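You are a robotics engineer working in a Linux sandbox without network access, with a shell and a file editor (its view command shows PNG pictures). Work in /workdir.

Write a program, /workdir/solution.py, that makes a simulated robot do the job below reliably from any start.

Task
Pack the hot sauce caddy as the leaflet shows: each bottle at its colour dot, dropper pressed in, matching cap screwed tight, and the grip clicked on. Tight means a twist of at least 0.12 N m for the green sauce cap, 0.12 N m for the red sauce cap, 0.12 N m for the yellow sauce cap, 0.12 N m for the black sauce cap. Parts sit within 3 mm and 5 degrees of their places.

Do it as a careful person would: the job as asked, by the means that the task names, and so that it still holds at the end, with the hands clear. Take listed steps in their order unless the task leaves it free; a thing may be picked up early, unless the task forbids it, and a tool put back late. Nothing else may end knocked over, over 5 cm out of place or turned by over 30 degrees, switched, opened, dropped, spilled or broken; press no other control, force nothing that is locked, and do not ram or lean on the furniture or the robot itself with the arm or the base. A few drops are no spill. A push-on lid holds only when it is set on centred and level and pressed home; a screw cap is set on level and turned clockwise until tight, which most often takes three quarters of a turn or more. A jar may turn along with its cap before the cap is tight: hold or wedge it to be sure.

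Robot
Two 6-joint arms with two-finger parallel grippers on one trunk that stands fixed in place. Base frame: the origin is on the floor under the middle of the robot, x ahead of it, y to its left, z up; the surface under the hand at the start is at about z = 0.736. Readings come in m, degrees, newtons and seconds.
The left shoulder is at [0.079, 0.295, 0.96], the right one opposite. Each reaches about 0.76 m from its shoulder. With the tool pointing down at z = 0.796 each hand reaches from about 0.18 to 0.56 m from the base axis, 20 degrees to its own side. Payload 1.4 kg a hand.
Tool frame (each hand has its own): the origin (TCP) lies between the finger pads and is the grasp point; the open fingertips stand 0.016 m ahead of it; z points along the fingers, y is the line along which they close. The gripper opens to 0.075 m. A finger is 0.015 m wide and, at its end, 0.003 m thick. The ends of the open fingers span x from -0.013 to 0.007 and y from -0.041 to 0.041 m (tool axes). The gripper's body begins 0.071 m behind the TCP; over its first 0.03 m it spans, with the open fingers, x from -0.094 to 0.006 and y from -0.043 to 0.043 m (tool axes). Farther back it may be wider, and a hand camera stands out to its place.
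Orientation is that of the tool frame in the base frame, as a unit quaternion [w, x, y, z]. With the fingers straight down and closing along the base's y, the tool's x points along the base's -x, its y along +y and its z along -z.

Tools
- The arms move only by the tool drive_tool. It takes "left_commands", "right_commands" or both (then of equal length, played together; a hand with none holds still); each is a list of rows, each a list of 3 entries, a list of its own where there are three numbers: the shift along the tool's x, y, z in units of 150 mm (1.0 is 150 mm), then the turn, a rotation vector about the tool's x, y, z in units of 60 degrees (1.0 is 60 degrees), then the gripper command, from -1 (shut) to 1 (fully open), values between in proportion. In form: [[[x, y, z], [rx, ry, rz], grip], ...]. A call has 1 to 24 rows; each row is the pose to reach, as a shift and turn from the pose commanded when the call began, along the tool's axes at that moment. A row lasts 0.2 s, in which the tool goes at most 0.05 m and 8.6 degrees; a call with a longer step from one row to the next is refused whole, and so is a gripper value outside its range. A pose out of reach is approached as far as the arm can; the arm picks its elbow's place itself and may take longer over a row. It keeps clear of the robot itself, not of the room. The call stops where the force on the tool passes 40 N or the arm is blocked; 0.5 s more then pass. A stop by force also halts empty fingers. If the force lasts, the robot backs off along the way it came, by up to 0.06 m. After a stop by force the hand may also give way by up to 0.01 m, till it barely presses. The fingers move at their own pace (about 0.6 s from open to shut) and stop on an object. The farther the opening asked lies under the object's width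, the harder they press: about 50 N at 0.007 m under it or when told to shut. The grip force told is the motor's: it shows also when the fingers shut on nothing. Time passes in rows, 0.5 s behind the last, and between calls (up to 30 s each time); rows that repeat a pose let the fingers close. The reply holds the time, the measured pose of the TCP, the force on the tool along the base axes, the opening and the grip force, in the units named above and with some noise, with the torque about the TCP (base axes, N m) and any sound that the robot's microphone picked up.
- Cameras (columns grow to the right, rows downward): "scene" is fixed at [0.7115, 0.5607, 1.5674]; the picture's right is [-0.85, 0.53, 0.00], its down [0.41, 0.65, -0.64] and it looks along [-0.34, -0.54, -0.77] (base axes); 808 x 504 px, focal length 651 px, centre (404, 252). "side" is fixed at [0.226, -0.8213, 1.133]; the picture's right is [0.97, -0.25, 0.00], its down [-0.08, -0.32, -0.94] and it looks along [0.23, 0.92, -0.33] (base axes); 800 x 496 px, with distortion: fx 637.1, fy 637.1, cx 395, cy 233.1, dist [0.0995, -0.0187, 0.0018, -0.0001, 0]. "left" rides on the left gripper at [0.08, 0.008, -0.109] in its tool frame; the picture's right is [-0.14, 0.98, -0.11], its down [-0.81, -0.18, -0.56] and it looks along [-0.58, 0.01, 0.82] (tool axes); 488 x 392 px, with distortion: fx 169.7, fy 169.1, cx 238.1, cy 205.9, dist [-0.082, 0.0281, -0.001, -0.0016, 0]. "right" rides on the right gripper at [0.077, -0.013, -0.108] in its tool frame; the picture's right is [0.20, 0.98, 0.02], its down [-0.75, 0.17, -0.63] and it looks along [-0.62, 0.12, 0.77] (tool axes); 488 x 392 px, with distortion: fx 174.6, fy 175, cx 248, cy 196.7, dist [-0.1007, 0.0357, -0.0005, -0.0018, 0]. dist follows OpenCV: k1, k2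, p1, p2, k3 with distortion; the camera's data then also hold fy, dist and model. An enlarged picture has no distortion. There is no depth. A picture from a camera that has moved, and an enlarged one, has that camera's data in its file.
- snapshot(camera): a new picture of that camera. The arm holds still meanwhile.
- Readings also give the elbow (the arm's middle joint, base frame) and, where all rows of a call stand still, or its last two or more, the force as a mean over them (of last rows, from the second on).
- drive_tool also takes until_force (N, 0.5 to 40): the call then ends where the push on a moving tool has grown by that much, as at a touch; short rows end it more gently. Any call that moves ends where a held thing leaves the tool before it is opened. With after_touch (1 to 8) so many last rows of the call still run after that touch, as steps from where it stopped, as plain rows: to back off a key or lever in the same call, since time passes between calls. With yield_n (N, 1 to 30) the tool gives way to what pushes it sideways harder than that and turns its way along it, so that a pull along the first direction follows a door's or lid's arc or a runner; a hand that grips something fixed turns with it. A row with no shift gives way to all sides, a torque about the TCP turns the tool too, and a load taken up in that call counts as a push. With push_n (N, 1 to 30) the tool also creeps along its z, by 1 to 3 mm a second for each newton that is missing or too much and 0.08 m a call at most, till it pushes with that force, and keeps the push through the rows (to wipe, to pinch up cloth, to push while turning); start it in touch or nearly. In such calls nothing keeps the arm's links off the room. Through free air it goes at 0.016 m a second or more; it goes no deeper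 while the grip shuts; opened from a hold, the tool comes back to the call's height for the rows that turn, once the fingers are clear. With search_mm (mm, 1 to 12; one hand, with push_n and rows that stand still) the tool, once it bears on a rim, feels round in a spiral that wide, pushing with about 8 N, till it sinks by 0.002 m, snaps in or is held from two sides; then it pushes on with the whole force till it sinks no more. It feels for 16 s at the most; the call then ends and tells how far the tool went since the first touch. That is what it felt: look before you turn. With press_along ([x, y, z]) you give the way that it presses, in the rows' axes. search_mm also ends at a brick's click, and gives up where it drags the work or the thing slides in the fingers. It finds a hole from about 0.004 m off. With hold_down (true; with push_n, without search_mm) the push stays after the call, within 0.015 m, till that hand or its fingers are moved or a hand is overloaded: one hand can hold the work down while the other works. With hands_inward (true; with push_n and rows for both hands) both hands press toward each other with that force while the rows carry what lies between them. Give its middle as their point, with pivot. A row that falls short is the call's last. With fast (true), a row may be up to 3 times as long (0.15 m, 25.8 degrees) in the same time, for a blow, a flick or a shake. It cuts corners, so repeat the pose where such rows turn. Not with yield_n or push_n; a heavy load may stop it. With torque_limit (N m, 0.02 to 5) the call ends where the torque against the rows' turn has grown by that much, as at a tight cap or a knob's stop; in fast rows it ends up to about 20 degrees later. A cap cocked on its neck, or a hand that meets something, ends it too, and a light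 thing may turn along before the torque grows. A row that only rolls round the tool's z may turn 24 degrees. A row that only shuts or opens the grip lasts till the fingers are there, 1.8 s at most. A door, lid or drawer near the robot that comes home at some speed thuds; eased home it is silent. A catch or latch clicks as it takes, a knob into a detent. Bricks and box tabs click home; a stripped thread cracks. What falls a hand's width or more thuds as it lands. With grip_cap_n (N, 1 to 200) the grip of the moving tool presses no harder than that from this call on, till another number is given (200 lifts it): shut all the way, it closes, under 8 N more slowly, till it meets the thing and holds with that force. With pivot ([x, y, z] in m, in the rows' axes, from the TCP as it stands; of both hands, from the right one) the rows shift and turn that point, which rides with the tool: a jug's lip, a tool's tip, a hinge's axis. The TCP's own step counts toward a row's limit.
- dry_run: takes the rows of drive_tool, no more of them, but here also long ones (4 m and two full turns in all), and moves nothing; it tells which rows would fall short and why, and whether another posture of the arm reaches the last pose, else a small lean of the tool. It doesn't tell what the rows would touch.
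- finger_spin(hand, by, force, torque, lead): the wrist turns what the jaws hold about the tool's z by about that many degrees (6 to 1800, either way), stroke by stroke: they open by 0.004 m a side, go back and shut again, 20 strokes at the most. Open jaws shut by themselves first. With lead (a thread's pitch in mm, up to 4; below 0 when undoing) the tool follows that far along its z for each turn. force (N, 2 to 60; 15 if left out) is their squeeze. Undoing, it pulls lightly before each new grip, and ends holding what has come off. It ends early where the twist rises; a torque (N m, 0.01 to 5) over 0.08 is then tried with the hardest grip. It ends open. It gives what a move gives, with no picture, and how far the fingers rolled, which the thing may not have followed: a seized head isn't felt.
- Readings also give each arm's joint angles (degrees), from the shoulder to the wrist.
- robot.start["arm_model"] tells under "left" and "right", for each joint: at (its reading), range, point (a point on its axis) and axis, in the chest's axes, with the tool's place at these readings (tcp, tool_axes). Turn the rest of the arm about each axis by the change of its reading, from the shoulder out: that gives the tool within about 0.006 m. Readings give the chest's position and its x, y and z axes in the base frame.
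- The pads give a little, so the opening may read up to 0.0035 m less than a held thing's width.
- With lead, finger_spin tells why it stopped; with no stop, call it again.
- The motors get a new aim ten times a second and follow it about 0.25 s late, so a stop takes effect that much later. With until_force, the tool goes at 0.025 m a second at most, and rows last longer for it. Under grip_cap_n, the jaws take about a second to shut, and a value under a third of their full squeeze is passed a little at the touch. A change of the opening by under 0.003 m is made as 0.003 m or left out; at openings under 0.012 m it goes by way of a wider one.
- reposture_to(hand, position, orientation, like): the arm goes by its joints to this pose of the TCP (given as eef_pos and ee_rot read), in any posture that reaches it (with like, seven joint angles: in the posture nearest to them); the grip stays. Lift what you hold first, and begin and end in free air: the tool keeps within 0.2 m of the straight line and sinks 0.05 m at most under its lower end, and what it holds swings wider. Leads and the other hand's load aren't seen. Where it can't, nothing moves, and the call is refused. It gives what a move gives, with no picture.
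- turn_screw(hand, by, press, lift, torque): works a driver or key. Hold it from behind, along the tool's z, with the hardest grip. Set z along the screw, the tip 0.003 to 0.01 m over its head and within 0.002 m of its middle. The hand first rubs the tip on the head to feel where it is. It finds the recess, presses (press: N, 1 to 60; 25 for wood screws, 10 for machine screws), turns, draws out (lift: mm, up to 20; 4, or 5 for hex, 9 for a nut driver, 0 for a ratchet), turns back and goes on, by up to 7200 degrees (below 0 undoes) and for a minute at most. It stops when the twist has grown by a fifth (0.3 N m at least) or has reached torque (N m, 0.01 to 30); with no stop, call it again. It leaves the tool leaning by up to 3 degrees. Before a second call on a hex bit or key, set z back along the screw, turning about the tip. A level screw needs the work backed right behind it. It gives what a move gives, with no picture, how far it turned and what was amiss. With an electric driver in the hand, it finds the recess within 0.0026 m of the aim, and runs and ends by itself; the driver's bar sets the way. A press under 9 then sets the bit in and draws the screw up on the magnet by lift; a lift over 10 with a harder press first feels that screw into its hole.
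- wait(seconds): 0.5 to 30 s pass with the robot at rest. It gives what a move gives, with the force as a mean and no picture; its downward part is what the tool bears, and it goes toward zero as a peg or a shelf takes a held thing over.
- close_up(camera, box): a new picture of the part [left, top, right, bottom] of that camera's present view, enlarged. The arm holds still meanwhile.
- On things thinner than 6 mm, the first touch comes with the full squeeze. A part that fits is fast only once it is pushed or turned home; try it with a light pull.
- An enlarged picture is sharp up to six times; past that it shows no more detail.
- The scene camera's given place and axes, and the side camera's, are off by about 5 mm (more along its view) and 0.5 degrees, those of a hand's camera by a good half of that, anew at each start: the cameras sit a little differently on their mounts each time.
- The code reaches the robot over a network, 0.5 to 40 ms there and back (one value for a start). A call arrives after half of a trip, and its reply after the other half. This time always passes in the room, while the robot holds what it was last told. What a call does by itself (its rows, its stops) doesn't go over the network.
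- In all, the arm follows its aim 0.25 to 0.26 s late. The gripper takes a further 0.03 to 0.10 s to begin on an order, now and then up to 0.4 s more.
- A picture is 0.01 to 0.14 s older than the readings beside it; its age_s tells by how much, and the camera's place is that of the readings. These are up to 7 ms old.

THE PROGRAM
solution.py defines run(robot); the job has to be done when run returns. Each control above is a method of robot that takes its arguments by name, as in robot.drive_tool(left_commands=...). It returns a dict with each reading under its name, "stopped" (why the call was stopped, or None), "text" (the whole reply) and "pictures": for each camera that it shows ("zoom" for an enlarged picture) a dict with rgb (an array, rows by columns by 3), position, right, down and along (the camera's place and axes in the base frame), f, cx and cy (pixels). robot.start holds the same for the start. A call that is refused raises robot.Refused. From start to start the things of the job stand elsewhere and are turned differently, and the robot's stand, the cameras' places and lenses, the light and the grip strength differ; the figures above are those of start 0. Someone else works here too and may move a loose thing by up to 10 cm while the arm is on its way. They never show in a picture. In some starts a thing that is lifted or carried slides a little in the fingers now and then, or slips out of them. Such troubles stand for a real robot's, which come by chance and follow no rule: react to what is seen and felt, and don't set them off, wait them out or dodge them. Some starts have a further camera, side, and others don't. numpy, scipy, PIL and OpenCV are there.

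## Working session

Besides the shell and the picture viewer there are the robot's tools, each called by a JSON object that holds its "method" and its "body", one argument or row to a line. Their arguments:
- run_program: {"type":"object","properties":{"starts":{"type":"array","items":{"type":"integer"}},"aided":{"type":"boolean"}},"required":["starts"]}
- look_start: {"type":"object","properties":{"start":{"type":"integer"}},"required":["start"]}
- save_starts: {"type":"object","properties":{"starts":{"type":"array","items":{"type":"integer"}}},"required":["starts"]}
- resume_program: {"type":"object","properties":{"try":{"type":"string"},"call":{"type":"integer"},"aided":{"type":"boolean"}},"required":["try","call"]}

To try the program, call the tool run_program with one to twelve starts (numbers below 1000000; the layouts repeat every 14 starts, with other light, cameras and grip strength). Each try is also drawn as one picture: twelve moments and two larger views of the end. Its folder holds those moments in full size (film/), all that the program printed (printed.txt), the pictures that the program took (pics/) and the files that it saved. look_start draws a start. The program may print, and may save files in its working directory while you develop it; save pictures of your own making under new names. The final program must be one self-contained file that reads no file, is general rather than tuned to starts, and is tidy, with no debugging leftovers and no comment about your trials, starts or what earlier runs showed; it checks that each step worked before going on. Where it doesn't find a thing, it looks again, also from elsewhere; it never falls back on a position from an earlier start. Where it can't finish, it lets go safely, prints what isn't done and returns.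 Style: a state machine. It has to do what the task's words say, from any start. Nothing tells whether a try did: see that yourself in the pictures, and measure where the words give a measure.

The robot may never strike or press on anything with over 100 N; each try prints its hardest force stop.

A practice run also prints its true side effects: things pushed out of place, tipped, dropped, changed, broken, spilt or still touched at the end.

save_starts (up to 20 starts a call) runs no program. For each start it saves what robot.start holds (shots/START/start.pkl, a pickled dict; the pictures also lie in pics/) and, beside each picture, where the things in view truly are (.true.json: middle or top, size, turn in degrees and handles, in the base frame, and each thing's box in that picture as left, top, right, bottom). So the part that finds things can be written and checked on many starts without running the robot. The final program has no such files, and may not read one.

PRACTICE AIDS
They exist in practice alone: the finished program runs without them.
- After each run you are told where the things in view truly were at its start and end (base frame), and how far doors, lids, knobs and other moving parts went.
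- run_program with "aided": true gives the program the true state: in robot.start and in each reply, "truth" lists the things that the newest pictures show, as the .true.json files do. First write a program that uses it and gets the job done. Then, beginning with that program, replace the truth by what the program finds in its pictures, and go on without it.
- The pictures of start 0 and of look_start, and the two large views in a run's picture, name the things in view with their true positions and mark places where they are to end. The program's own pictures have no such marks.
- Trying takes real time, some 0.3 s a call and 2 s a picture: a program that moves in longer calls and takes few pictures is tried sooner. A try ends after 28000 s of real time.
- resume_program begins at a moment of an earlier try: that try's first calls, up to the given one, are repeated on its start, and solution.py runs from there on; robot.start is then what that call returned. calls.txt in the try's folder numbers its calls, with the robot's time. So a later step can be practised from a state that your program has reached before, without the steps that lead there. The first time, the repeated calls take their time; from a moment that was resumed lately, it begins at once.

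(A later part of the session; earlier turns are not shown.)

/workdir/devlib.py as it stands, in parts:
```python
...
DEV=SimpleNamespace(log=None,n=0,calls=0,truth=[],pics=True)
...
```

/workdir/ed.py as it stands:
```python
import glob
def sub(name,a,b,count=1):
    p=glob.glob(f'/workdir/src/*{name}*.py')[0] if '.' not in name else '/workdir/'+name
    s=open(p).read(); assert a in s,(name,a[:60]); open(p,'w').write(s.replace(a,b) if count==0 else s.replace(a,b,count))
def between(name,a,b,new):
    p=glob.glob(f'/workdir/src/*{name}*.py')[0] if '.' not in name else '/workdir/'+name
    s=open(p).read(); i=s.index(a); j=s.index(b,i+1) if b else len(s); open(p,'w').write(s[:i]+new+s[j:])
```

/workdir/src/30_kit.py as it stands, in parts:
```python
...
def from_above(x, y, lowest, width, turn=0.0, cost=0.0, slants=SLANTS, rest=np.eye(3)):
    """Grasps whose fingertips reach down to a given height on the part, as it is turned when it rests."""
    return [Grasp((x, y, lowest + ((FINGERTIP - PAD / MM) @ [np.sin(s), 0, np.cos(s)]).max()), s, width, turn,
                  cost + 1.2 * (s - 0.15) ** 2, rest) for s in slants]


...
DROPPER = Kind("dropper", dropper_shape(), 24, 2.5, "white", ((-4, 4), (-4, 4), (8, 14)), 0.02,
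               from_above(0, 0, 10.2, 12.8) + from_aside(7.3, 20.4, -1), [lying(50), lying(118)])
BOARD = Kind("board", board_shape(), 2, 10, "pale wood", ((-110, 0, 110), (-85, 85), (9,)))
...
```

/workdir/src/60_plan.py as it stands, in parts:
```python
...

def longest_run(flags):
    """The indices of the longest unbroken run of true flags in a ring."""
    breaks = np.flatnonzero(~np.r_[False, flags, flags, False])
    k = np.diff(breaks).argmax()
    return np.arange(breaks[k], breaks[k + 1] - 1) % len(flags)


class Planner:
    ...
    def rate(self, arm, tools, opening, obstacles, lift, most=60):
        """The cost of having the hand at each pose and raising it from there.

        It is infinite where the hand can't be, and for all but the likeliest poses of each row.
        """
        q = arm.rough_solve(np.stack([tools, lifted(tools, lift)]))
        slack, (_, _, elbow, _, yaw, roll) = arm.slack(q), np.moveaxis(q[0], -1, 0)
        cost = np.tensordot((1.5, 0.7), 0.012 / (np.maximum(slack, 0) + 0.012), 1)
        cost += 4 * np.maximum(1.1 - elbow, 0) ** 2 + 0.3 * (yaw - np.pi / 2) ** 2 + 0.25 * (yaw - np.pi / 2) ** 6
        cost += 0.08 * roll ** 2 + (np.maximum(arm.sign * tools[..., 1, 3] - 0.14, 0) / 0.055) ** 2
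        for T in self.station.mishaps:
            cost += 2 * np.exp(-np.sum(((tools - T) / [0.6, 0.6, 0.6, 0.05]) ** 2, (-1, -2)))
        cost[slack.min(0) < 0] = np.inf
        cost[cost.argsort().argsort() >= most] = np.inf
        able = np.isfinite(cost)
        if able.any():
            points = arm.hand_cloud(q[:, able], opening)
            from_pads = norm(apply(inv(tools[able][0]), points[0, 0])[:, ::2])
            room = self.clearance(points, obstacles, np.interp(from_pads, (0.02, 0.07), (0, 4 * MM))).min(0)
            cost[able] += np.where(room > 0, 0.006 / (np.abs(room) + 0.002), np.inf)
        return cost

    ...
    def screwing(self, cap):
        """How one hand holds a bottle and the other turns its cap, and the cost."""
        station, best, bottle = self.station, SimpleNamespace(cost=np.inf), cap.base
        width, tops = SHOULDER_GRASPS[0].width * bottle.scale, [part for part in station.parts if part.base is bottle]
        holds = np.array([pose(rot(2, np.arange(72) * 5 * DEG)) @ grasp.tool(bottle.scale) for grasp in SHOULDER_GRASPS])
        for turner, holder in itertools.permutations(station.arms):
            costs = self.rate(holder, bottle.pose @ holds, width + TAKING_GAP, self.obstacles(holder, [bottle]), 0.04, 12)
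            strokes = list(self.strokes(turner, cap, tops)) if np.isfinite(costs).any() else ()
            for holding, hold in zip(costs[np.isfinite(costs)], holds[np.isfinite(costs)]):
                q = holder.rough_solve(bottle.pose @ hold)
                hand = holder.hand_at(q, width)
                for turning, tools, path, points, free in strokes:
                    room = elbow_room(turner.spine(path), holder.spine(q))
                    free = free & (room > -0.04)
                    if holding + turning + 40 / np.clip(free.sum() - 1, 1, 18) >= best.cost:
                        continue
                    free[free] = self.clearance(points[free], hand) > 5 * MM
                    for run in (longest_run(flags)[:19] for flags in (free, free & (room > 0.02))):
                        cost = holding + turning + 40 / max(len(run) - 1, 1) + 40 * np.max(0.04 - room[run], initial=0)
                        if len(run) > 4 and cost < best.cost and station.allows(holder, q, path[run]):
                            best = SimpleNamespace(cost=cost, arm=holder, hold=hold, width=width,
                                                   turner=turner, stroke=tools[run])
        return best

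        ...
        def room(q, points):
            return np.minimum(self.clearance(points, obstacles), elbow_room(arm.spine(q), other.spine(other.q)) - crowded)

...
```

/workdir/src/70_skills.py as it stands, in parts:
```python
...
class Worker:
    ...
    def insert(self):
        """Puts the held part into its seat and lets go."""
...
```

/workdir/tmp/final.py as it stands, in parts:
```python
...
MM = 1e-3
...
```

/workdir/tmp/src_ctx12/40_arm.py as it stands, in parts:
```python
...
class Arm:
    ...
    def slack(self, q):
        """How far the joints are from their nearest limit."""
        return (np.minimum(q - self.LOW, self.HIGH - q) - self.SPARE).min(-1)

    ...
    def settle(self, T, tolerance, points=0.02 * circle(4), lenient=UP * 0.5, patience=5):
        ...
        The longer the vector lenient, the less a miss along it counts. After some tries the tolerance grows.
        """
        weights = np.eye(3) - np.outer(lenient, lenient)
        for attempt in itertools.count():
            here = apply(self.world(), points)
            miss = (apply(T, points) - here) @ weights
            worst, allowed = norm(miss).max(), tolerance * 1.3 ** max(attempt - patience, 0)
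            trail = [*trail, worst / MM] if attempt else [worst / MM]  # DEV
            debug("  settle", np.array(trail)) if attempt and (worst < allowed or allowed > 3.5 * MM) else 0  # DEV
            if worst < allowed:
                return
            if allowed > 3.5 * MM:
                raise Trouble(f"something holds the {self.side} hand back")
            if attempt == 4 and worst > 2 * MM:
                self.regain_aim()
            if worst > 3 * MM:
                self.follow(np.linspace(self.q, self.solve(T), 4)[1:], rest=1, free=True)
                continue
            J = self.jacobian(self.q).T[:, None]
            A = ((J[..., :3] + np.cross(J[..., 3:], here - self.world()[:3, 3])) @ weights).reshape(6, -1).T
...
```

```bash
cd /workdir && cat src/70_skills.py
```

```text
# ---------------------------------------------------------------- moving, taking and setting down

IN_HAND = np.array([1.5 * MM, 0.4 * MM, 1.5 * MM, 0.7 * DEG, 2.5 * DEG, 0.7 * DEG])
TIGHT = 0.22  # N m; well over what is asked, as the reading is rough


class Worker:
    """The skills that all steps share. One arm works while the other stands aside and watches."""

    def __init__(self, station):
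        self.station, self.planner, self.arm, self.turn = station, Planner(station), None, np.eye(4)

    # moving

    def travel(self, arm, goal):
        if arm.lost_aim:
            arm.regain_aim()
        path, pace = [arm.q], 0.025 if arm.held else 0.034
        for q in self.planner.route(arm, goal):
            share = np.linspace(0, 1, int(arm.sweep(path[-1], q) / pace) + 3)[1:, None]
            path += list(path[-1] + (q - path[-1]) * (share - np.sin(2 * np.pi * share) / 10))
        arm.follow(path)

    def stand_aside(self, arm):
        points = apply(self.station.caddy.pose, corners((-0.07, 0, 0.07), (-0.07, 0, 0.07), (0.05, 0.12, 0.19)))
        self.travel(arm, self.planner.vantage(arm, points))

    def engage(self, arm):
        if self.arm is not arm:
            self.stand_aside(self.station.partner(arm))
        self.arm = arm

    def glide(self, T, pace=0.012, **options):
        """Moves the tool straight to a pose."""
        arm, start = self.arm, self.arm.world()
        turn, shift = to_rotvec(T[:3, :3] @ start[:3, :3].T), T[:3, 3] - start[:3, 3]
        shares = np.linspace(0, 1, int(max(norm(shift), 0.15 * norm(turn)) / pace) + 2)[1:]
        arm.follow([arm.solve(pose(to_matrix(turn * s) @ start[:3, :3], start[:3, 3] + shift * s)) for s in shares],
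                   **options)

    def set_fingers(self, opening, force=200):
        self.arm.opening = min(opening, WIDEST)
        self.arm.send([self.arm.aim] * 5, grip_cap_n=force)

    def let_go(self, rise=0.045):
        """Stops pressing, opens the fingers a little and raises the hand."""
        arm = self.arm
        opening, arm.held, arm.ajar = max(arm.opening, arm.ajar), None, 0.0
        arm.follow([arm.q] * 2, rest=0)
        self.set_fingers(opening)
        self.glide(lifted(arm.world(), 0.02), 0.007)
        arm.follow(np.linspace(arm.q, self.planner.raised(arm, arm.q, rise - 0.02), 3)[1:])

    def draw_back(self):
        """Lifts the held part out of its seat or off what it touches, and looks which way round it is."""
        arm, part = self.arm, self.arm.held
        if part.base and part.in_seat():
            self.glide(shifted(arm.world(), (part.depth - part.misfit().above) * UP), 0.005)
        arm.follow(np.linspace(arm.q, self.planner.raised(arm, arm.q, 0.02), 4)[1:])
        if part.kind.mouth and self.sight(part):
            self.station.find_mouth(part)

    # seeing

    def sight(self, part, looseness=1.0):
        """Locates a part that may have shifted a little, also by what is fitted to it; tells whether it is there."""
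        station = self.station
        play = IN_HAND if part.frame.parent in station.arms else part.play
        tops = [top for top in station.caps + station.droppers if top.base is part and top.fitted][:1]
        for times in (looseness, 3):
            part.frame.loosen(play * times)
            seen = station.look(*tops, part)
            if seen[0] or seen[-1] > sum(top.kind is CAP for top in tops):
                return True
        return False

    def require(self, *parts, looseness=1.0):
        """Locates parts. For a fitted one that can't be seen its base will do; one out of view is taken on trust."""
        station = self.station
        for part in parts:
            before = part.pose
            while not self.sight(part, looseness):
                if part.base and part.fitted:
                    part = part.base
                elif not station.exposing(part, station.photograph(part, []), station.blockers(), 0.35):
                    break
                else:
                    raise Trouble(f"the {part} isn't where it was")
            if tilt_of(inv(before) @ part.pose) > 45 * DEG:
                raise Trouble(f"the {part} is the other way round")

    # taking

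    def grasp(self, part, plan):
        """Brings the open hand over a part, makes sure that the part is still there, and shuts the fingers on it."""
        self.engage(plan.arm)
        arm = self.arm
        arm.opening = min(plan.width + TAKING_GAP, WIDEST)
        self.travel(arm, self.planner.raised(arm, arm.solve(part.pose @ plan.hold), 0.045))
        self.require(part)
        self.glide(lifted(part.pose @ plan.hold, 0.025), 0.008, free=True)
        self.glide(part.pose @ plan.hold, 0.006, free=True)
        if part.kind.small:
            part.frame.loosen(0.1 * part.play)
            self.station.locate(part, self.station.photograph(part, []), standard=CLEAR_FIT)
        self.pinch(part, part.pose @ plan.hold, plan.width)
        debug("grasp", versus(self.station, part), "gap %.1f of %.1f" % (arm.gap / MM, plan.width / MM))  # DEV

    def pinch(self, part, tool, width, force=200):
        """Shuts the fingers on a part once the tool has got to a pose."""
        arm = self.arm
        arm.settle(tool, 0.8 * MM)
        arm.ajar = arm.opening
        self.set_fingers(0, force)
        debug("pinch gap %.1f of %.1f" % (arm.gap / MM, width / MM), (inv(tool) @ arm.world())[:3, 3] / MM, "elbow %.0f" % (arm.q[2] / DEG))  # DEV
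        if abs(arm.gap + 0.5 * MM - width) > 3 * MM:
            raise Trouble(f"the fingers missed the {part}")

    def hold(self, part, plan):
        """Notes that the fingers have centred a part between them."""
        arm = self.arm
        T = inv(arm.world()) @ part.pose
        pinch, R = apply(plan.hold, [PAD])[0], swing(T[:3, :3] @ plan.hold[:3, 1], [0, 1, 0]) @ T[:3, :3]
        T = pose(R, apply(T, [pinch])[0] * [1, 0, 1] - R @ pinch)
        self.station.attach(part, arm, IN_HAND, arm.world() @ T)
        arm.held, arm.width, arm.ajar, part.entered = part, arm.gap, arm.gap + LEAVING_GAP + 2 * MM, False

    def take(self, part, plan):
        if not np.isfinite(plan.cost):
            part.found = part.entered
            raise Trouble(f"no hand can move the {part} as it seems to lie")
        self.grasp(part, plan)
        if part.kind in (CADDY, BOTTLE, CAP) and not part.entered:
            self.station.spots.append(part.spot())
        self.hold(part, plan)
        T = part.frame.T  # DEV
        self.glide(lifted(self.arm.world(), plan.rise), 0.006)
        self.require(part, looseness=0)
        debug("held", versus(self.station, part), to_rotvec(part.frame.T[:3, :3] @ T[:3, :3].T) / DEG, (part.frame.T - T)[:3, 3] / MM)  # DEV

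    # setting down

    def tool_for(self, goal):
        """The tool pose that puts the held part at a pose."""
        return goal @ inv(self.arm.held.frame.local())

    def cheapest(self, costs):
        """Which goal, and which turn of the held part about its axis, has the least of some costs."""
        if not np.isfinite(costs).any():
            raise Trouble(f"the {self.arm.held} can't be set down as it is held")
        best = costs.min(1).argmin()
        return best, self.arm.held.kind.turns[costs[best].argmin()]

    def put_down(self, goal):
        """Sets the held part down at a pose in the table's frame."""
        station, arm, part = self.station, self.arm, self.arm.held
        goal = goal @ self.cheapest(self.planner.leaving(arm, [station.table.world() @ goal], 0.012))[1]
        self.travel(arm, arm.solve(self.tool_for(shifted(station.table.world() @ goal, 0.018 * UP))))
        self.sight(part)
        goal = station.table.world() @ goal
        self.glide(self.tool_for(shifted(goal, 5 * MM * UP)), 0.005, free=True)
        arm.settle(self.tool_for(shifted(goal, 5 * MM * UP)), MM, self.foot())
        self.glide(self.tool_for(shifted(goal, -2 * MM * UP)), 0.003)
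        station.attach(part, station.table, spread(2, 0, 0, 2) if part.kind in GROUNDED else spread(2, 1, 1, 2), goal)
        self.let_go()
        self.require(part)
        debug("put down", versus(station, part))  # DEV

    def put_aside(self):
        """Puts the held part on the free spot that suits the arm best, upright if it can."""
        stops = self.planner.stops(self.arm.held)
        best, _ = self.cheapest(self.planner.leaving(self.arm, stops, 0.012) - 4 * stops[:, 2:3, 2])
        self.put_down(inv(self.station.table.world()) @ stops[best])

    def foot(self):
        """Points round the lower end of the held part, in the tool's axes."""
        part = self.arm.held
        x, y, _ = part.shape.vertices.max(0) * part.scale
        return apply(part.frame.local(), corners((-x, x), (-y, y), (0,)))

    def over_seat(self, height, aside=(0, 0, 0)):
        """The tool pose that has the held part over its seat."""
        return self.tool_for(self.arm.held.seat @ pose(p=aside + height * UP) @ self.turn)

    def swing_down(self, depth):
        return np.eye(6)[1] * depth / self.arm.levers(self.arm.q, self.foot().mean(0))[1]

    def dip(self, height):
        """Swings the held part down to a height over its seat."""
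        drop = max(self.arm.held.misfit().above - height, MM)
        self.arm.follow(np.linspace(self.arm.q, self.arm.q + self.swing_down(drop), 4)[1:])

    def poise(self, entry, looseness=1):
        """Holds the part just off a tool pose, so that the shoulder alone can swing it down there."""
        arm, foot = self.arm, self.foot()
        q = arm.rough_solve(entry, 5)
        above = arm.predict(q - self.swing_down(2.5 * MM))
        way = unit((apply(above, foot) - apply(arm.predict(q), foot)).mean(0))
        arm.settle(above, looseness * arm.held.fitting.play * MM, foot, 0.8 * way, patience=8)

    def line_up(self):
        """Holds the part over its seat, by sight."""
        arm, part = self.arm, self.arm.held
        off_divider = (part.place + part.base.place) * MM * (0, 0.3, 0)
        self.travel(arm, self.planner.raised(arm, arm.solve(self.over_seat(part.depth, off_divider)), 0.018))
        self.require(part.base, part)
        self.glide(self.over_seat(part.depth + 0.009), 0.004, free=True)
        self.poise(self.over_seat(part.depth))
        for looseness in (0.2, 0.1, 0.1):
            self.require(part.base, part, looseness=looseness)
            debug("line_up", offset(part), versus(self.station, part), "||", versus(self.station, part.base))  # DEV
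            seen_at = arm.q
            self.poise(self.over_seat(part.depth), 2)
            if np.array_equal(arm.q, seen_at):
                break

    def peck(self, tries=8):
        """Dips the held part at the opening of its seat, a little elsewhere each time, until it goes in."""
        arm, part = self.arm, self.arm.held
        for attempt in range(tries):
            aside = part.fitting.play * MM * np.sqrt(max(attempt - 1, 0)) * rot(2, 2.4 * attempt)[:, 0]
            self.poise(self.over_seat(part.depth, aside))
            for dip in (4.5 * MM, 5.5 * MM):
                self.dip(min(part.misfit().above, part.depth) - dip)
                debug("peck", attempt, offset(part), "of %.1f" % (part.depth / MM), arm.force)  # DEV
                misfit = part.misfit()
                if misfit.above < part.depth - min(2.5 * MM, 0.35 * part.depth) and misfit.aside < 5 * MM:
                    return
            arm.follow([arm.q - self.swing_down(3.5 * MM)])
        raise Trouble(f"the {part} doesn't enter its seat")

    def press(self, part, most):
        """Presses down on a part; on one that clicks home, harder and harder till it does."""
        arm, clicks = self.arm, part.fitting.clicks
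        for force in np.linspace(0, most, most // 3 + 1)[1:] if clicks else [most]:
            arm.follow([arm.q] * 3, arm.exerting(arm.q, -force * UP, part.centre))
            debug("press %d" % force, offset(part), arm.force, self.station.sounds)  # DEV
            if clicks and any("snap" in sound or "click" in sound for sound in self.station.sounds):
                part.clicked = True
                return

    def insert(self):
        """Puts the held part into its seat and lets go."""
        arm, part = self.arm, self.arm.held
        if part.in_seat():
            best, self.turn = 0, pose(rot(2, heading((inv(part.seat) @ part.pose)[:3, 0])))
        else:
            best, self.turn = self.cheapest(self.planner.seating(arm))
            self.line_up()
            self.peck()
        release = part.releases[best]
        self.station.sounds.clear()
        if part.kind is BOTTLE:
            self.glide(self.over_seat(3 * MM), 0.004)
            self.require(part.base, part, looseness=0.5)
            self.poise(self.over_seat(0), 0.8)
            self.dip(-MM)
        elif not part.fitting.clicks:
            self.glide(self.over_seat(release or -2 * MM), 0.004)
        if part.fitting.force and not release:
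            self.press(part, part.fitting.force)
        debug("down", offset(part), arm.force)  # DEV
        x, y, above = (inv(part.seat) @ part.pose)[:3, 3] - release * UP
        if above > 0.012:
            raise Trouble(f"the {part} is stuck on its way in")
        if part.kind is BOTTLE:
            place, doubt = (x, y, 0), spread(2, 0.15, 0.2, 0)
        else:
            place, doubt = (0, 0, max(above, 0)), spread(0.8, 2.5 + 0.25 * release / MM, 1, 1)
        self.station.attach(part, part.base.frame, doubt, part.seat @ pose(p=place) @ self.turn)
        part.entered = True
        self.let_go()
        self.require(part.base, part)
        debug("inserted", offset(part), versus(self.station, part), "||", versus(self.station, part.base))  # DEV

    def push_home(self, part):
        """Presses a part that stands in its seat with the tips of the shut fingers."""
        touches = from_above(0, 0, part.kind.height / MM, 0, slants=SLANTS[SLANTS >= 0])
        plan = self.planner.transfer(part, [part.pose], 0.02, 0, grasps=touches)
        if not np.isfinite(plan.cost):
            raise Trouble(f"no hand can press the {part}")
        self.engage(plan.arm)
        arm = self.arm
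        arm.opening = 0
        self.travel(arm, self.planner.raised(arm, arm.solve(part.pose @ plan.hold), 0.02))
        self.require(part.base, part)
        self.glide(shifted(part.pose @ plan.hold, 3 * MM * UP), 0.005, free=True)
        arm.settle(shifted(part.pose @ plan.hold, 3 * MM * UP), 0.6 * MM)
        self.station.sounds.clear()
        self.glide(shifted(part.pose @ plan.hold, -MM * UP), 0.003)
        self.press(part, 33)
        self.let_go()
        part.frame.loosen(spread(0.3, 2, 1, 0))
        self.require(part.base, part)

    # screwing

    def twist(self):
        """The torque about the upright that the tool meets."""
        return np.mean([self.station.call("wait", seconds=0.5)[self.arm.side + "_ft_torque"][2] for _ in range(3)])

    def turn_cap(self, cap, stroke, idle, pieces):
        """Makes a stroke, pressing down, and feels the twist after each piece of it; tells whether the cap is tight."""
        arm = self.arm
        for path in np.array_split([arm.solve(T) for T in stroke], pieces):
            arm.follow(path, [arm.exerting(q, -8 * UP, cap.centre) for q in path])
            debug("stroke", offset(cap), "twist %.2f idle %.2f gap %.1f" % (arm.torque[2] - idle, idle, arm.gap / MM), arm.force, versus(self.station, cap).split("|")[-1], versus(self.station, cap.base).split("|")[-1])  # DEV
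            if arm.torque[2] - idle > 0.7 * TIGHT and self.twist() - idle > TIGHT:
                return True
        return False

    def screw(self, cap, plan):
        """Turns a cap stroke by stroke till it is tight: with a light grip at first, and in short pieces at the end."""
        station, arm, force, width = self.station, plan.turner, 20, CAP_GRASPS[0].width * cap.scale
        self.arm, arm.opening = arm, width + RETURN_GAP
        self.travel(arm, self.planner.raised(arm, arm.solve(shifted(plan.stroke[0], cap.pose[:3, 3])), 0.035))
        self.require(cap.base, looseness=0.5)
        stroke = shifted(plan.stroke, cap.pose[:3, 3])
        arm.settle(arm.predict(self.planner.raised(arm, arm.solve(stroke[0]), 0.02)), MM, patience=2)
        self.glide(stroke[0], 0.006, free=True)
        arm.settle(stroke[0], 0.8 * MM, patience=2)
        arm.follow([arm.solve(T) for T in stroke])
        idle = self.twist()
        for _ in range(int(1500 * DEG / STROKE_STEP / (len(stroke) - 1))):
            arm.follow([arm.solve(T) for T in stroke[::-1]], free=True)
            cap.frame.loosen(spread(0.1, 0.8, 0.1, 0))
            cap.base.frame.loosen(spread(0.7, 0, 0.2, 0))
            station.look(cap)
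            stroke = shifted(plan.stroke, cap.pose[:3, 3])
            down = cap.misfit().above < (SCREWED_DOWN + 1.5 - cap.place[2]) * MM * cap.scale
            force += 5 * down
            self.pinch(cap, stroke[0], width, force)
            cap.tight = self.turn_cap(cap, stroke, idle, len(stroke) // 3 if down else 1) and down
            arm.follow([arm.q] * 2, rest=0)
            self.set_fingers(width + RETURN_GAP)
            if cap.tight:
                cap.place[2] = SCREWED_DOWN
                break
        self.let_go()
        self.stand_aside(arm)
```

```bash
cd /workdir && cat src/80_job.py; grep -n -B6 -A3 "holds the" runs/05[01]_*/log.txt | cut -c1-260
```

```text
# ---------------------------------------------------------------- the job

class State(Enum):
    SURVEY = auto()
    CADDY = auto()
    DOTS = auto()
    DIVIDERS = auto()
    BOTTLES = auto()
    DROPPERS = auto()
    CAPS = auto()
    TIGHTEN = auto()
    GRIP = auto()
    INSPECT = auto()
    RECOVER = auto()
    GIVE_UP = auto()
    DONE = auto()


class Job:
    """The state machine. Each state does one piece of work, checks it, and names the next state."""

    TRIES, TROUBLES = 10, 25

    def __init__(self, robot):
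        self.robot, self.station = robot, Station(robot)
        self.worker = Worker(self.station)
        self.planner = self.worker.planner
        self.tries, self.troubles, self.eyes = Counter(), 0, []
        self.berth, self.votes = None, np.zeros((len(CELLS), len(COLOURS)))

    def run(self, state=State.SURVEY):
        while state is not State.DONE:
            checkpoint(self, state)  # DEV
            try:
                state = getattr(self, state.name.lower())()
            except (Trouble, self.robot.Refused) as trouble:
                print(f"{state.name}: {trouble}")
                debug("TROUBLE", state.name, trouble)  # DEV
                self.troubles += 1
                if state is State.GIVE_UP:
                    break
                state = State.RECOVER if self.troubles < self.TROUBLES else State.GIVE_UP
        print("Not done: " + ", ".join(self.undone()) if self.undone() else "The caddy is packed.")

    def undone(self):
        return [f"{part} (not tight)" if part.fitted else str(part) for part in self.station.parts
                if part.base and not part.done]

    def survey(self):
        """Looks over the table from a new vantage, checks what is known and searches for what isn't."""
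        station, worker, first = self.station, self.worker, not self.eyes
        for arm in station.arms:
            arm.opening = arm.opening if arm.held else 0.04
            worker.travel(arm, self.planner.vantage(arm, station.workspace(0.1), self.eyes[-6:]))
            self.eyes.append(arm.mount.world()[:3, 3])
            if first:
                station.calibrate_mount(arm)
        worker.arm = None
        for part in station.known():
            if part.kind.grasps and part.known and not part.done and part.frame.parent not in station.arms:
                self.check_on(part)
        missing = [part for part in station.parts if not part.found]
        if any(part.kind.grasps for part in missing):
            search = Search(station)
            for part in missing:
                search.find(part)
                debug("found" if part.found else "MISSING", versus(station, part))  # DEV
        again = first and not all(part.found for part in station.parts if part.kind.grasps)
        return State.SURVEY if again else State.CADDY

    def check_on(self, part):
        """Looks for a loose part at and near its last place, and notes if it is gone."""
        station = self.station
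        if not self.worker.sight(part):
            part.frame.loosen(spread(5, 4, 0.25 / part.radius, 0.3 / part.radius) * (part.kind not in GROUNDED))
            part.found = station.locate(part, station.photograph(part, []), least=2, standard=CLEAR_FIT) > 0
        if part is station.caddy and not part.found and not station.low.entered:
            part.fitted = False
        if part.entered and not (part.found and part.in_seat()):
            part.entered = part.fitted = False
            station.attach(part, station.table, spread(1, 1, 2, 2))

    def caddy(self):
        """Brings the caddy to where both hands can work on it."""
        caddy, worker = self.station.caddy, self.worker
        if not caddy.found:
            raise Trouble("the caddy isn't in sight")
        if not caddy.fitted:
            if caddy.frame.parent is self.station.table:
                self.berth = self.planner.berthing()
                debug("berth %.1f" % self.berth.cost, self.berth.goal[:3, 3] / MM, heading(self.berth.goal[:3, 0]) / DEG) if np.isfinite(self.berth.cost) else 0  # DEV
                worker.take(caddy, self.berth)
            worker.engage(self.berth.arm)
            worker.put_down(self.berth.goal)
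            caddy.fitted, worker.arm = True, None
        return State.DOTS

    def dots(self):
        """Reads the colour dots on the caddy's floor and walls, and so gives each bottle its place."""
        station, caddy = self.station, self.station.caddy
        if any(bottle.place[:2].any() for bottle in station.bottles):
            return State.DIVIDERS
        views = station.photograph(caddy, [])
        for votes, cell in zip(self.votes, CELLS):
            colours = station.colours(apply(caddy.sized, DOTS * (*cell, 1)), views)
            votes += np.bincount(np.argmax([likeness(colours, colour) for colour in COLOURS], 0), minlength=len(COLOURS))
        orders = sorted((self.votes[order, range(len(order))].sum(), order)
                        for order in itertools.permutations(range(len(CELLS))))
        debug("dots", self.votes.tolist(), orders[-2:])  # DEV
        if orders[-1][0] - orders[-2][0] < 8:
            raise Trouble("the colour dots can't be told apart")
        for bottle, k in zip(station.bottles, orders[-1][1]):
            bottle.place[:2] = np.multiply(CELLS[k], (DOT_X, DOT_Y))
        return State.DIVIDERS

    def dividers(self):
        return State.DIVIDERS if self.fit_next([self.station.low, self.station.tall]) else State.BOTTLES

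    def bottles(self):
        return State.BOTTLES if self.fit_next(self.easiest_first(self.station.bottles)) else State.DROPPERS

    def droppers(self):
        return State.DROPPERS if self.fit_next(self.easiest_first(self.station.droppers)) else State.CAPS

    def caps(self):
        if any(cap.fitted and not cap.tight for cap in self.station.caps):
            return State.TIGHTEN
        return State.CAPS if self.fit_next(self.easiest_first(self.station.caps)) else State.GRIP

    def tighten(self):
        """One hand holds a bottle while the other screws its cap tight."""
        worker, cap = self.worker, next(cap for cap in self.station.caps if cap.fitted and not cap.tight)
        self.count_try(cap)
        bottle, plan = cap.base, self.planner.screwing(cap)
        if not np.isfinite(plan.cost):
            raise Trouble(f"the hands can't get at the {cap}")
        debug("screwing", cap, plan.turner.side, "cost %.1f slant %.0f stroke %d" % (plan.cost, 180 - tilt_of(plan.stroke[0]) / DEG, 5 * len(plan.stroke) - 5))  # DEV
        worker.grasp(bottle, plan)
        worker.screw(cap, plan)
        worker.arm = plan.arm
        worker.let_go()
        worker.require(bottle.base, bottle)
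        self.judge(bottle)
        return State.BOTTLES

    def grip(self):
        return State.GRIP if self.fit_next([self.station.grip]) else State.INSPECT

    def inspect(self):
        """With the hands clear, checks once more what may have shifted."""
        station, worker = self.station, self.worker
        for arm in station.arms:
            worker.stand_aside(arm)
        worker.sight(station.caddy)
        for part in (station.tall, station.grip, *station.bottles):
            if worker.sight(part):
                self.judge(part)
        return State.DIVIDERS if self.undone() else State.DONE

    def recover(self):
        """Backs the hands off, the upper one first, and notes what they have lost."""
        station, worker = self.station, self.worker
        station.call("wait", seconds=1)
        station.mishaps += [arm.world() for arm in station.arms]
        for arm in sorted(station.arms, key=lambda arm: -arm.world()[2, 3]):
            worker.arm, part = arm, arm.held
            arm.regain_aim()
            if part and arm.gap < min(0.5 * arm.width, 3 * MM):
                debug("LOST", part)  # DEV
                station.attach(part, station.table, spread(1, 1, 1, 1))
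                part.found, arm.held = False, None
            if arm.held:
                worker.draw_back()
            else:
                worker.let_go()
                if station.caddy.found:
                    worker.stand_aside(arm)
        worker.arm = None
        return State.CADDY if any(arm.held for arm in station.arms) and worker.sight(station.caddy) else State.SURVEY

    def give_up(self):
        """Lets go safely and takes the hands clear."""
        for arm in sorted(self.station.arms, key=lambda arm: -arm.world()[2, 3]):
            self.worker.arm = arm
            arm.regain_aim()
            self.worker.put_aside() if arm.held else self.worker.let_go()
            self.worker.stand_aside(arm)
        return State.DONE

    # fitting one part

    @staticmethod
    def easiest_first(parts):
        return sorted(parts, key=lambda part: (not isinstance(part.frame.parent, Arm), not part.entered, not part.found,
                                               tilt_of(part.pose) > 10 * DEG, part.centre[0]))

    def count_try(self, part):
        self.tries[part] += 1
        if self.tries[part] > self.TRIES:
            self.troubles = self.TROUBLES
            raise Trouble(f"the {part} has been tried too often")

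    def fit_next(self, parts):
        """Has one go at the first of some parts that isn't in its place; tells whether there was one."""
        worker, part = self.worker, next((part for part in parts if not part.fitted), None)
        if not part:
            return False
        self.count_try(part)
        if not part.found:
            raise Trouble(f"the {part} isn't in sight")
        if part.entered and part.fitting.clicks:
            worker.push_home(part)
        elif self.fetch(part):
            worker.insert()
        self.judge(part)
        return True

    def fetch(self, part):
        """Takes a part so that it can go to its seat, or else makes that easier; tells which."""
        worker, planner = self.worker, self.planner
        for arm in self.station.arms:
            if arm.held:
                worker.engage(arm)
                afresh = self.tries[part] % 3 == 0 and part.kind is not TALL_DIVIDER
                if arm.held is part and not afresh and np.isfinite(planner.seating(arm)).any():
                    return True
                worker.put_aside()
        direct = planner.delivery(part)
        if direct.cost > 4 and self.make_way(part):
            return False
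        plan = direct if direct.cost < 7 or part.entered else min(direct, planner.staging(part), key=lambda p: p.cost)
        debug("fetch", part, "direct %.1f plan %.1f" % (direct.cost, plan.cost), *((plan.arm.side, plan.hold[:3, 3] / MM, "slant %.0f" % (180 - tilt_of(plan.hold) / DEG), "goal", plan.goal[:3, 3] / MM, plan.goal[2, :3]) if np.isfinite(plan.cost) else ()))  # DEV
        worker.take(part, plan)
        if plan is not direct:
            worker.put_down(plan.goal)
        return plan is direct

    def make_way(self, part):
        """Moves a loose neighbour aside if a part is much easier to take without it; tells whether it did."""
        station, effort = self.station, self.planner.effort(part)
        for other in station.known():
            loose = other.base and not other.entered and other not in (part, station.tall, station.low)
            if loose and norm((other.centre - part.centre)[:2]) < 0.14:
                if Planner(station, without=other).effort(part) < min(effort - 2.5, 0.7 * effort):
                    plan = self.planner.staging(other, shun=(part, station.caddy))
                    debug("make way", other, plan.cost)  # DEV
                    if np.isfinite(plan.cost):
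                        self.worker.take(other, plan)
                        self.worker.put_down(plan.goal)
                        return True
        return False

    def judge(self, part):
        """Notes whether a part sits well, and if so, ties it to its seat."""
        misfit, seat = part.misfit(), part.seat
        home = part.clicked or misfit.above < (0.9 if part.fitting.clicks else 2.4) * MM
        part.entered = part.entered and part.in_seat()
        centred = misfit.aside < np.interp(self.tries[part], (3, 8), (2 * MM, 2.8 * MM))
        part.fitted = part.entered and home and centred and misfit.tilt < 4 * DEG
        debug("judge", part, part.fitted, offset(part))  # DEV
        if part.fitted and part.kind is not TALL_DIVIDER:
            aside = (inv(seat) @ part.pose)[:3, 3] * [1, 1, 0] * (part.kind is BOTTLE)
            self.station.attach(part, part.base.frame, part.play / 3, seat @ pose(p=aside))
        elif not part.entered:
            self.station.attach(part, self.station.table, spread(1, 1, 1, 1))


def run(robot):
    Job(robot).run()
runs/051_start62/log.txt-718-[1329] grasp black bottle [414.0  56.3 809.4] yaw -174.1 tilt 0.1 | true [415.0  55.0 808.0] yaw -155.0 tilt 0 gap 27.4 of 26.9
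runs/051_start62/log.txt-719-[1329] route right cost 0.73 [30.0 18.9] 1 [0 1]
runs/051_start62/log.txt-720-[1332]   fit black cap x2 3 #599 le 0.95/1.0 d0.3 #600 ri 0.90/0.8 d1.6
runs/051_start62/log.txt-721-[1333]   fit black bottle x2 5 #601 le 0.86/0.3 d0.7
runs/051_start62/log.txt-722-[1338] regain right  [ 0.1 -0.1  0.6 -0.3  0.0  0.0]
runs/051_start62/log.txt-723-[1341]   settle [10.5  6.8  1.7  3.7  2.5  3.5  3.5  5.5]
runs/051_start62/log.txt:724:[1341] TROUBLE TIGHTEN something holds the right hand back
runs/051_start62/log.txt-725-[1341] STATE RECOVER t 1267 cpu 151 mb 438
runs/051_start62/log.txt-726-[1343] regain right  [ 0.0 -0.0  0.1 -0.0 -0.1  0.0]
runs/051_start62/log.txt-727-[1347] route right cost 0.62 [22.3 30.0] 1 [0 1]
--
runs/051_start63/log.txt-607-[1200] grasp yellow bottle [416.9 -24.9 825.7] yaw 0.3 tilt 0.2 | true [415.0 -25.0 827.0] yaw -33.0 tilt 1 gap 28.1 of 28.8
runs/051_start63/log.txt-608-[1200] route left cost 0.72 [30.0  9.7] 1 [0 1]
runs/051_start63/log.txt-609-[1204]   fit yellow cap x2 9 #509 le 0.91/0.7 d1.4 #510 ri 0.97/1.0 d1.8 #511 sc 0.92/1.0 d2.0
runs/051_start63/log.txt-610-[1206]   fit yellow bottle x2 6 #512 ri 0.75/0.4 d0.5
runs/051_start63/log.txt-611-[1209]   settle [10.1  3.0  2.1  0.9]
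runs/051_start63/log.txt-612-[1218]   settle [1.7 1.2 3.5 2.3 1.4 2.2 5.0 4.0 4.1]
runs/051_start63/log.txt:613:[1218] TROUBLE TIGHTEN something holds the left hand back
runs/051_start63/log.txt-614-[1218] STATE RECOVER t 1147 cpu 114 mb 490
runs/051_start63/log.txt-615-[1220] regain left  [ 0.1  0.1 -0.2  0.1 -0.0 -0.1]
runs/051_start63/log.txt-616-[1224] route left cost 0.64 [12.4 30.0] 1 [0 1]
```

```bash
cd /workdir && rm -rf tmp/src_ctx13 && cp -r src tmp/src_ctx13 && cat > tmp/e19.py <<'EOF'
import sys; sys.path.insert(0,'/workdir')
from ed import *
sub('kit','from_above(0, 0, 10.2, 12.8)','from_above(0, 0, 10.8, 12.8)')
sub('arm','''(worst < allowed or allowed > 3.5 * MM) else 0  # DEV
            if worst < allowed:
                return
            if allowed > 3.5 * MM:''','''(worst < min(allowed, 3.5 * MM) or allowed > 8 * MM) else 0  # DEV
            if worst < min(allowed, 3.5 * MM):
                return
            if allowed > 8 * MM:''')
sub('plan','''def longest_run(flags):''','''def stretch(q):
    """The cost of a nearly straight elbow, with which the arm moves coarsely."""
    return 4 * np.maximum(1.1 - q[..., 2], 0) ** 2


def longest_run(flags):''')
sub('plan','''        slack, (_, _, elbow, _, yaw, roll) = arm.slack(q), np.moveaxis(q[0], -1, 0)
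        cost = np.tensordot((1.5, 0.7), 0.012 / (np.maximum(slack, 0) + 0.012), 1)
        cost += 4 * np.maximum(1.1 - elbow, 0) ** 2 + 0.3 * (yaw - np.pi / 2) ** 2 + 0.25 * (yaw - np.pi / 2) ** 6
        cost += 0.08 * roll ** 2 + (np.maximum(arm.sign * tools[..., 1, 3] - 0.14, 0) / 0.055) ** 2
''','''        slack, yaw, roll = arm.slack(q), q[0, ..., 4] - np.pi / 2, q[0, ..., 5]
        cost = np.tensordot((1.5, 0.7), 0.012 / (np.maximum(slack, 0) + 0.012), 1)
        cost += stretch(q[0]) + 0.3 * yaw ** 2 + 0.25 * yaw ** 6 + 0.08 * roll ** 2
        cost += (np.maximum(arm.sign * tools[..., 1, 3] - 0.14, 0) / 0.055) ** 2
''')
sub('plan','''                        cost = holding + turning + 40 / max(len(run) - 1, 1) + 40 * np.max(0.04 - room[run], initial=0)
''','''                        cost = holding + turning + 40 / max(len(run) - 1, 1) + 40 * np.max(0.04 - room[run], initial=0)
                        cost += 1.5 * stretch(path[run]).max(initial=0)
''')
EOF
python tmp/e19.py && cat devlib.py && cat solution.py && cat build.py && cat resume.txt; df -h . | tail -1
```

```text
# dev helpers executed after the sources
import sys,time,pickle,traceback
np.set_printoptions(precision=1,suppress=True,linewidth=200,floatmode='fixed')
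DEV=SimpleNamespace(log=None,n=0,calls=0,truth=[],pics=True)
def debug(*a):
    if DEV.log is None: DEV.log=open('log.txt','w')
    print('[%d]'%DEV.calls,*a,file=DEV.log,flush=True)
def debug_fit(st,body,first,traces):
    e=st.estimator; x=e.x; out=[]; sur=e.surprise if traces else 0
    for t0 in first:
        view=t0.view; DEV.n+=1; cam=([k for k,c in st.cameras.items() if c.frame is view.frame] or['?'])[0]
        rel=lambda:apply(inv(view.frame.world()),[body.centre])[0]; e.x=e.kept; a=rel(); e.x=x; d=norm(rel()-a)
        ok=[t for t in traces if t.view is view]; f=ok[0] if ok else Trace(view,body,st.blockers())
        if not ok:
            f.merit=0
            if len(f.ids): f.search(4); f.equations(1.3)
        out.append('#%d %s %s%.2f/%.1f d%.1f'%(DEV.n,cam[:2],'' if ok else '!',f.merit,t0.share,d/MM))
        if not DEV.pics: continue
        im=view.rgb.copy()
        for t,c in((t0,(255,0,255)),(f,(0,255,255))):
            for p in t.pixels: cv2.circle(im,tuple((p*16).astype(int)),8 if t is t0 else 14,c,-1,cv2.LINE_AA,4)
        lo=np.maximum(t0.pixels.min(0)-60,0).astype(int); hi=(t0.pixels.max(0)+60).astype(int); im=im[lo[1]:hi[1],lo[0]:hi[0]].copy()
        cv2.putText(im,'%d %.2f'%(DEV.n,f.merit),(3,14),0,.5,(255,255,0),1)
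        os.makedirs('fits',exist_ok=True); cv2.imwrite('fits/%04d.jpg'%DEV.n,im[...,::-1],[1,90])
    debug('  fit',body if isinstance(body,Part) else 'other','x2 %.0f'%sur,' '.join(out))
class Spy:
    def __init__(s,robot): s.r=robot; s.start=robot.start; s.Refused=robot.Refused
    def __getattr__(s,n):
        def f(**k):
            r=getattr(s.r,n)(**k); DEV.calls+=1; DEV.last=r; DEV.time=r.get('time',getattr(DEV,'time',0))
            if r.get('truth'):
                new={t['name'] for t in r['truth']}; DEV.truth=r['truth']+[t for t in DEV.truth if t['name'] not in new]
                fr=sys._getframe(1); who=[]
                while fr: who.append(fr.f_code.co_name); fr=fr.f_back
                with open('trace.pkl','ab') as g: pickle.dump((DEV.calls,n,'left' if 'left_commands' in k else 'right' if 'right_commands' in k else k.get('hand',''),who[1:8],{t['name']:(*t['centre'],t['yaw']) for t in r['truth'] if t['name'].endswith(('bottle','caddy'))},[r.get(s+'_'+w) for s in('left','right') for w in('eef_pos','finger_gap')]),g)
            if r.get('stopped'): debug('STOPPED',r['stopped'])
            for l in r['text'].split('\n'):
                if n not in('close_up','snapshot') and 'joints allow' not in l and not l.startswith(('time','left_e','right_e','left_f','right_f','left_g','right_g','left_j','right_j','left_m','right_m','chest','truth')): debug('TEXT',l[:300])
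            return r
        return f
def true_pose(t,kind,scale):
    R=rot(2,t['yaw']*DEG)@rot(1,t['tilt']*DEG)
    return pose(R,t['centre']-R@(kind.shape.centre*scale))
def seed(st,truth,noise=3):
    scale=[t for t in truth if t['name']=='tall divider'][0]['size'][2]/.176; dr=iter(st.droppers)
    for t in truth:
        n=t['name']; w=n.split()
        p={'sauce caddy':st.caddy,'low divider':st.low,'tall divider':st.tall,'caddy grip':st.grip}.get(n) or (next(dr) if n=='dropper insert' else st.bottles[w[0]] if w[-1]=='bottle' else st.caps[w[0]] if w[-1]=='cap' else None)
        if p: st.attach(p,st.table,spread(noise,noise if p is not st.caddy else 0,.2,noise),true_pose(t,p.kind,scale)); p.found=True
        if p is st.caddy: st.table.T[2,3]=t['foot_top_z'][0]; p.frame.T[2,3]=0
    return scale
def show(p): T=p.pose; return '%s %s yaw %.1f tilt %.1f'%(p,p.centre/MM,heading(T[:3,0])/DEG,tilt_of(T)/DEG)
def versus(st,p):
    c=[t for t in DEV.truth if t['name'].split()[-1] in (p.kind.name.split()[-1],'insert' if p.kind is DROPPER else '')]
    if not c: return show(p)
    t=min(c,key=lambda t:norm(t['centre']-p.centre)); return show(p)+' | true %s yaw %s tilt %s'%(np.array(t['centre'])/MM,t['yaw'],t['tilt'])
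def offline(s):
    import dev_util
    st=Station(SimpleNamespace(start=dev_util.load(s))); DEV.truth=dev_util.truth(s); st.estimator.size=seed(st,DEV.truth); return st
def debug_move(a,start,path,sense,shy,free):
    with open('moves.pkl','ab') as f: pickle.dump(dict(call=DEV.calls,side=a.side,start=start,path=np.array(path),sense=sense,shy=shy,free=free,q=a.q,aim=a.aim,push=a.push,extra=a.extra,lead=a.lead(a.q,sense),held=str(a.held),force=a.force,torque=a.torque,who=sys._getframe(2).f_code.co_name),f)
def offset(part):
    E=inv(part.seat)@part.pose; return '%s t%s'%(E[:3,3]/MM,E[:2,2]/DEG)+('' if part.kind.round else ' y%.1f'%((heading(E[:3,0])/DEG+90)%180-90))
def _names(robot):
    d={n:v for n,v in globals().items() if isinstance(v,(type,Kind)) and n!='SimpleNamespace'}; d.update({n+'.shape':v.shape for n,v in list(d.items()) if isinstance(v,Kind)}); d['robot']=robot; return d
def checkpoint(job,state):
    ids={id(v):n for n,v in _names(job.robot).items()}; os.makedirs('ck',exist_ok=True)
    with open('ck/%04d.pkl'%DEV.calls,'wb') as f:
        p=pickle.Pickler(f); p.persistent_id=lambda o:ids.get(id(o)); p.dump((job,state.name,DEV.calls,DEV.truth))
    _libc.malloc_trim(0); import resource
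    if DEV.calls!=getattr(DEV,'ck',-1) or state.name in('DONE','GIVE_UP'): debug('STATE',state.name,'t %.0f cpu %.0f mb %d'%(getattr(DEV,'time',0),time.process_time(),resource.getrusage(0).ru_maxrss//1000))
    DEV.ck=DEV.calls
def restore(robot,file):
    names=_names(robot); u=pickle.Unpickler(open(glob.glob(file)[0],'rb')); u.persistent_load=names.get
    job,state,DEV.calls,DEV.truth=u.load(); upgrade(job); return job,State[state]
def dev_run(robot,hook=None):
    robot=Spy(robot); DEV.start=int(os.getcwd().split('start')[-1].split('_')[0])
    if str(DEV.start) in open('/workdir/noside.txt').read().split(): robot.start.get('pictures',{}).pop('side',None)
    try:
        if robot.start.get('time',1)>0:
            job,state=restore(robot,open('/workdir/resume.txt').read().strip()); job.station.call('wait',seconds=.5)
        else: job,state=Job(robot),State.SURVEY
        if hook: hook(job)
        job.run(state)
        if os.path.exists('/workdir/tmp/after%d.py'%DEV.start): exec(open('/workdir/tmp/after%d.py'%DEV.start).read(),dict(globals(),job=job))
    except Exception: debug(traceback.format_exc()); print(traceback.format_exc()[-150:])
def resume(robot,file,make=lambda r:Station(r)):
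    file=glob.glob('/workdir/runs/'+file+'.pkl')[0]; d=pickle.load(open(file,'rb')); now=robot.start
    robot.start=d.get('start') or pickle.load(open('/workdir/shots/%s/start.pkl'%file.split('start')[1].split('/')[0],'rb'))
    made=make(robot); st=getattr(made,'station',made); e=st.estimator; m=e.members; e.P=np.pad(d['P'],(0,len(e.x)-len(d['P']))); e.size=d['size']
    for f,s in zip(m[:m.index(st.table)+1],d['members']):
        if isinstance(f,Frame): f.parent=None if s['parent'] is None else m[s['parent']]; f.T=s['T']
        else: f.__dict__.update(s); f.held=None if s['held'] is None else st.parts[s['held']]
    for a in st.arms: a.read(now)
    DEV.more=d['more']; return made
def assembled(st,x,y,yaw,capz=124):
    s=st.scale*MM; c=st.caddy.frame; z=np.zeros(6); c.place(st.table,pose(rot(2,yaw*DEG),(x,y,0)),z)
    st.low.frame.place(c,pose(rot(2,np.pi/2),(0,0,FLOOR*s)),z); st.tall.frame.place(c,pose(p=(0,0,FLOOR*s)),z)
    for col,cell,d in zip(COLOURS,CELLS,st.droppers):
        b=st.bottles[col].frame; b.place(c,pose(p=np.array([*cell,1])*(DOT_X,DOT_Y,FLOOR)*s),z); d.frame.place(b,pose(p=132.5*s*UP),z); st.caps[col].frame.place(b,pose(p=capz*s*UP),z)
def replay(s,k=0,st=None,make=lambda r:Station(r)):
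    d=sorted(glob.glob('/workdir/runs/*_start%d/survey0.pkl'%s))[-1].rsplit('/',1)[0]; S=pickle.load(open(d+'/survey%d.pkl'%k,'rb')); cache={}; made=None
    if st is None: made=resume(SimpleNamespace(start=S['last']),d.split('/')[-1]+'/aside%d'%k,make); st=getattr(made,'station',made)
    else:
        for a in st.arms: a.read(S['last'])
    def close_up(camera,box):
        c=st.cameras[camera]; zoom=c.size[0]/(box[2]-box[0]); f=c.f*zoom; hi=bool(f>1.15*S['panos'][camera,False]['f'] and (camera,True) in S['panos']); p=S['panos'][camera,hi]; DEV.calls+=1
        if (camera,hi) not in cache: cache[camera,hi]=cv2.imread(d+'/pano%d_%s_%d.jpg'%(k,camera,hi))[...,::-1].copy()
        m=((np.array(box[:2])+box[2:])/2-c.centre)/c.f; u=m
        for _ in range(9): r2=min(u@u,3); u=m/(1+c.bulge[0]*r2+c.bulge[1]*r2**2)
        cen=c.size/2-u*f; g=f/p['f']; sh=cen-.5-g*(np.array([p['cx'],p['cy']])-.5)
        if abs(g-1)<.03: g=1.; f=p['f']; sh=np.round(cen-np.array([p['cx'],p['cy']])); cen=sh+[p['cx'],p['cy']]
        return {'pictures':{'zoom':dict(rgb=cv2.warpAffine(cache[camera,hi],np.column_stack([g*np.eye(2),sh]),c.size.tolist()),f=f,cx=cen[0],cy=cen[1])}}
    for n,c in st.cameras.items(): c.panorama=lambda pts,n=n,c=c:View(dict(S['panos'][n,False],rgb=cv2.imread(d+'/pano%d_%s_0.jpg'%(k,n))[...,::-1]),c.frame)
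    st.robot.close_up=close_up; DEV.truth=S['truth']; return made or st

import ctypes,fcntl
_libc=ctypes.CDLL('libc.so.6')
_survey=Job.survey
def _locked(job):
    f=None
    while not f and any(not p.found and p.kind.grasps for p in job.station.parts):
        for k in range(3):
            g=open('/tmp/slot%d'%k,'w')
            try: fcntl.flock(g,fcntl.LOCK_EX|fcntl.LOCK_NB); f=g; break
            except OSError: g.close()
        else: import select; select.select([],[],[],2)
    try:
        first=not job.eyes; r=_survey(job)
        if first and str(getattr(DEV,'start','')) in open('/workdir/flip.txt').read().split():
            for c in job.station.caps:
                if tilt_of(c.pose)>1: c.frame.T=inv(c.frame.parent.world())@c.flips(c.pose)[1]; debug('FLIPPED',c)
        return r
    finally: _libc.malloc_trim(0); f and f.close()
Job.survey=_locked
def fake_read(arm,q,gap=.06):
    T=arm.forward(q); s=arm.side
    arm.read({s+'_joint angles':np.insert(q/DEG,2,0),s+'_ee_rot':np.roll(Rotation.from_matrix(T[:3,:3]).as_quat(),1),s+'_eef_pos':T[:3,3],'chest position':np.array([0,0,.96]),s+'_finger_gap':gap,s+'_ft_torque':[0,0,0],s+'_force':[0,0,0]})
def picture_of(run,call):
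    import json
    d='/workdir/runs/'+run; calls=[l.split() for l in open(d+'/calls.txt')]; k=[int(c[0]) for c in calls if c[-1]=='close_up'].index(call)
    f=sorted(glob.glob(d+'/pics/*zoom*.png'),key=lambda f:int(f.split('/')[-1].split('_')[0]))[k]
    p=json.load(open(f[:-4]+'.json')); p['rgb']=cv2.imread(f)[...,::-1].copy(); return p
def upgrade(job):
    st=job.station
    if not hasattr(st,'trunk'):
        st.trunk=Body(trunk_shape(),Frame(st.estimator)); st.mishaps=[]
    job.planner.without=None
    for p in st.parts: p.__dict__.setdefault('misses',0)
    for a in st.arms:
        if not hasattr(a,'calibration'):
            a.calibration=a.calibrated(); a.errors=np.r_[0,.45*DEG,.3*DEG,a.errors[3:6],1,np.zeros(12)]; a.ajar=0; a._errors=None
            a.slots=slice(a.slots.start,a.slots.start+19)
def topview(st,mark=None,label=''):
    im=np.full((330,560,3),255,np.uint8); px=lambda p:np.int32(np.column_stack([(.4-p[:,1])*700,(.75-p[:,0])*700]))
    for p in sorted(st.known(),key=lambda p:(p is mark,bool(p.kind.grasps))):
        h=cv2.convexHull(px(apply(p.sized,p.shape.vertices))); cv2.polylines(im,[h],True,(255,0,0) if p is mark else (0,0,0),1+(p is mark))
        if p.kind is PARTS_BOARD:
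            for q in px(apply(p.sized,p.shape.points)): cv2.circle(im,tuple(q),0,(0,120,0))
    cv2.putText(im,label,(3,14),0,.5,(0,0,255),1); return im
exec(open('/workdir/loadsrc.py').read())
def run(robot): dev_run(robot)
# python build.py [dev]  -> solution.py (final self-contained, or the dev loader)
import glob,sys,shutil
if 'dev' in sys.argv: shutil.copy('/workdir/tmp/sol_dev.py','/workdir/solution.py'); sys.exit()
s=''.join(l for f in sorted(glob.glob('/workdir/src/*.py')) for l in open(f) if not l.rstrip().endswith('# DEV'))
compile(s,'solution.py','exec'); assert 'debug' not in s
open('/workdir/tmp/final.py','w').write(s)
if 'keep' not in sys.argv: open('/workdir/solution.py','w').write(s)
print(len(s.split('\n')),'lines')
/workdir/runs/030_start0/ck/0142.pkl
/dev/vda        252G   15G   67G  19% /
```

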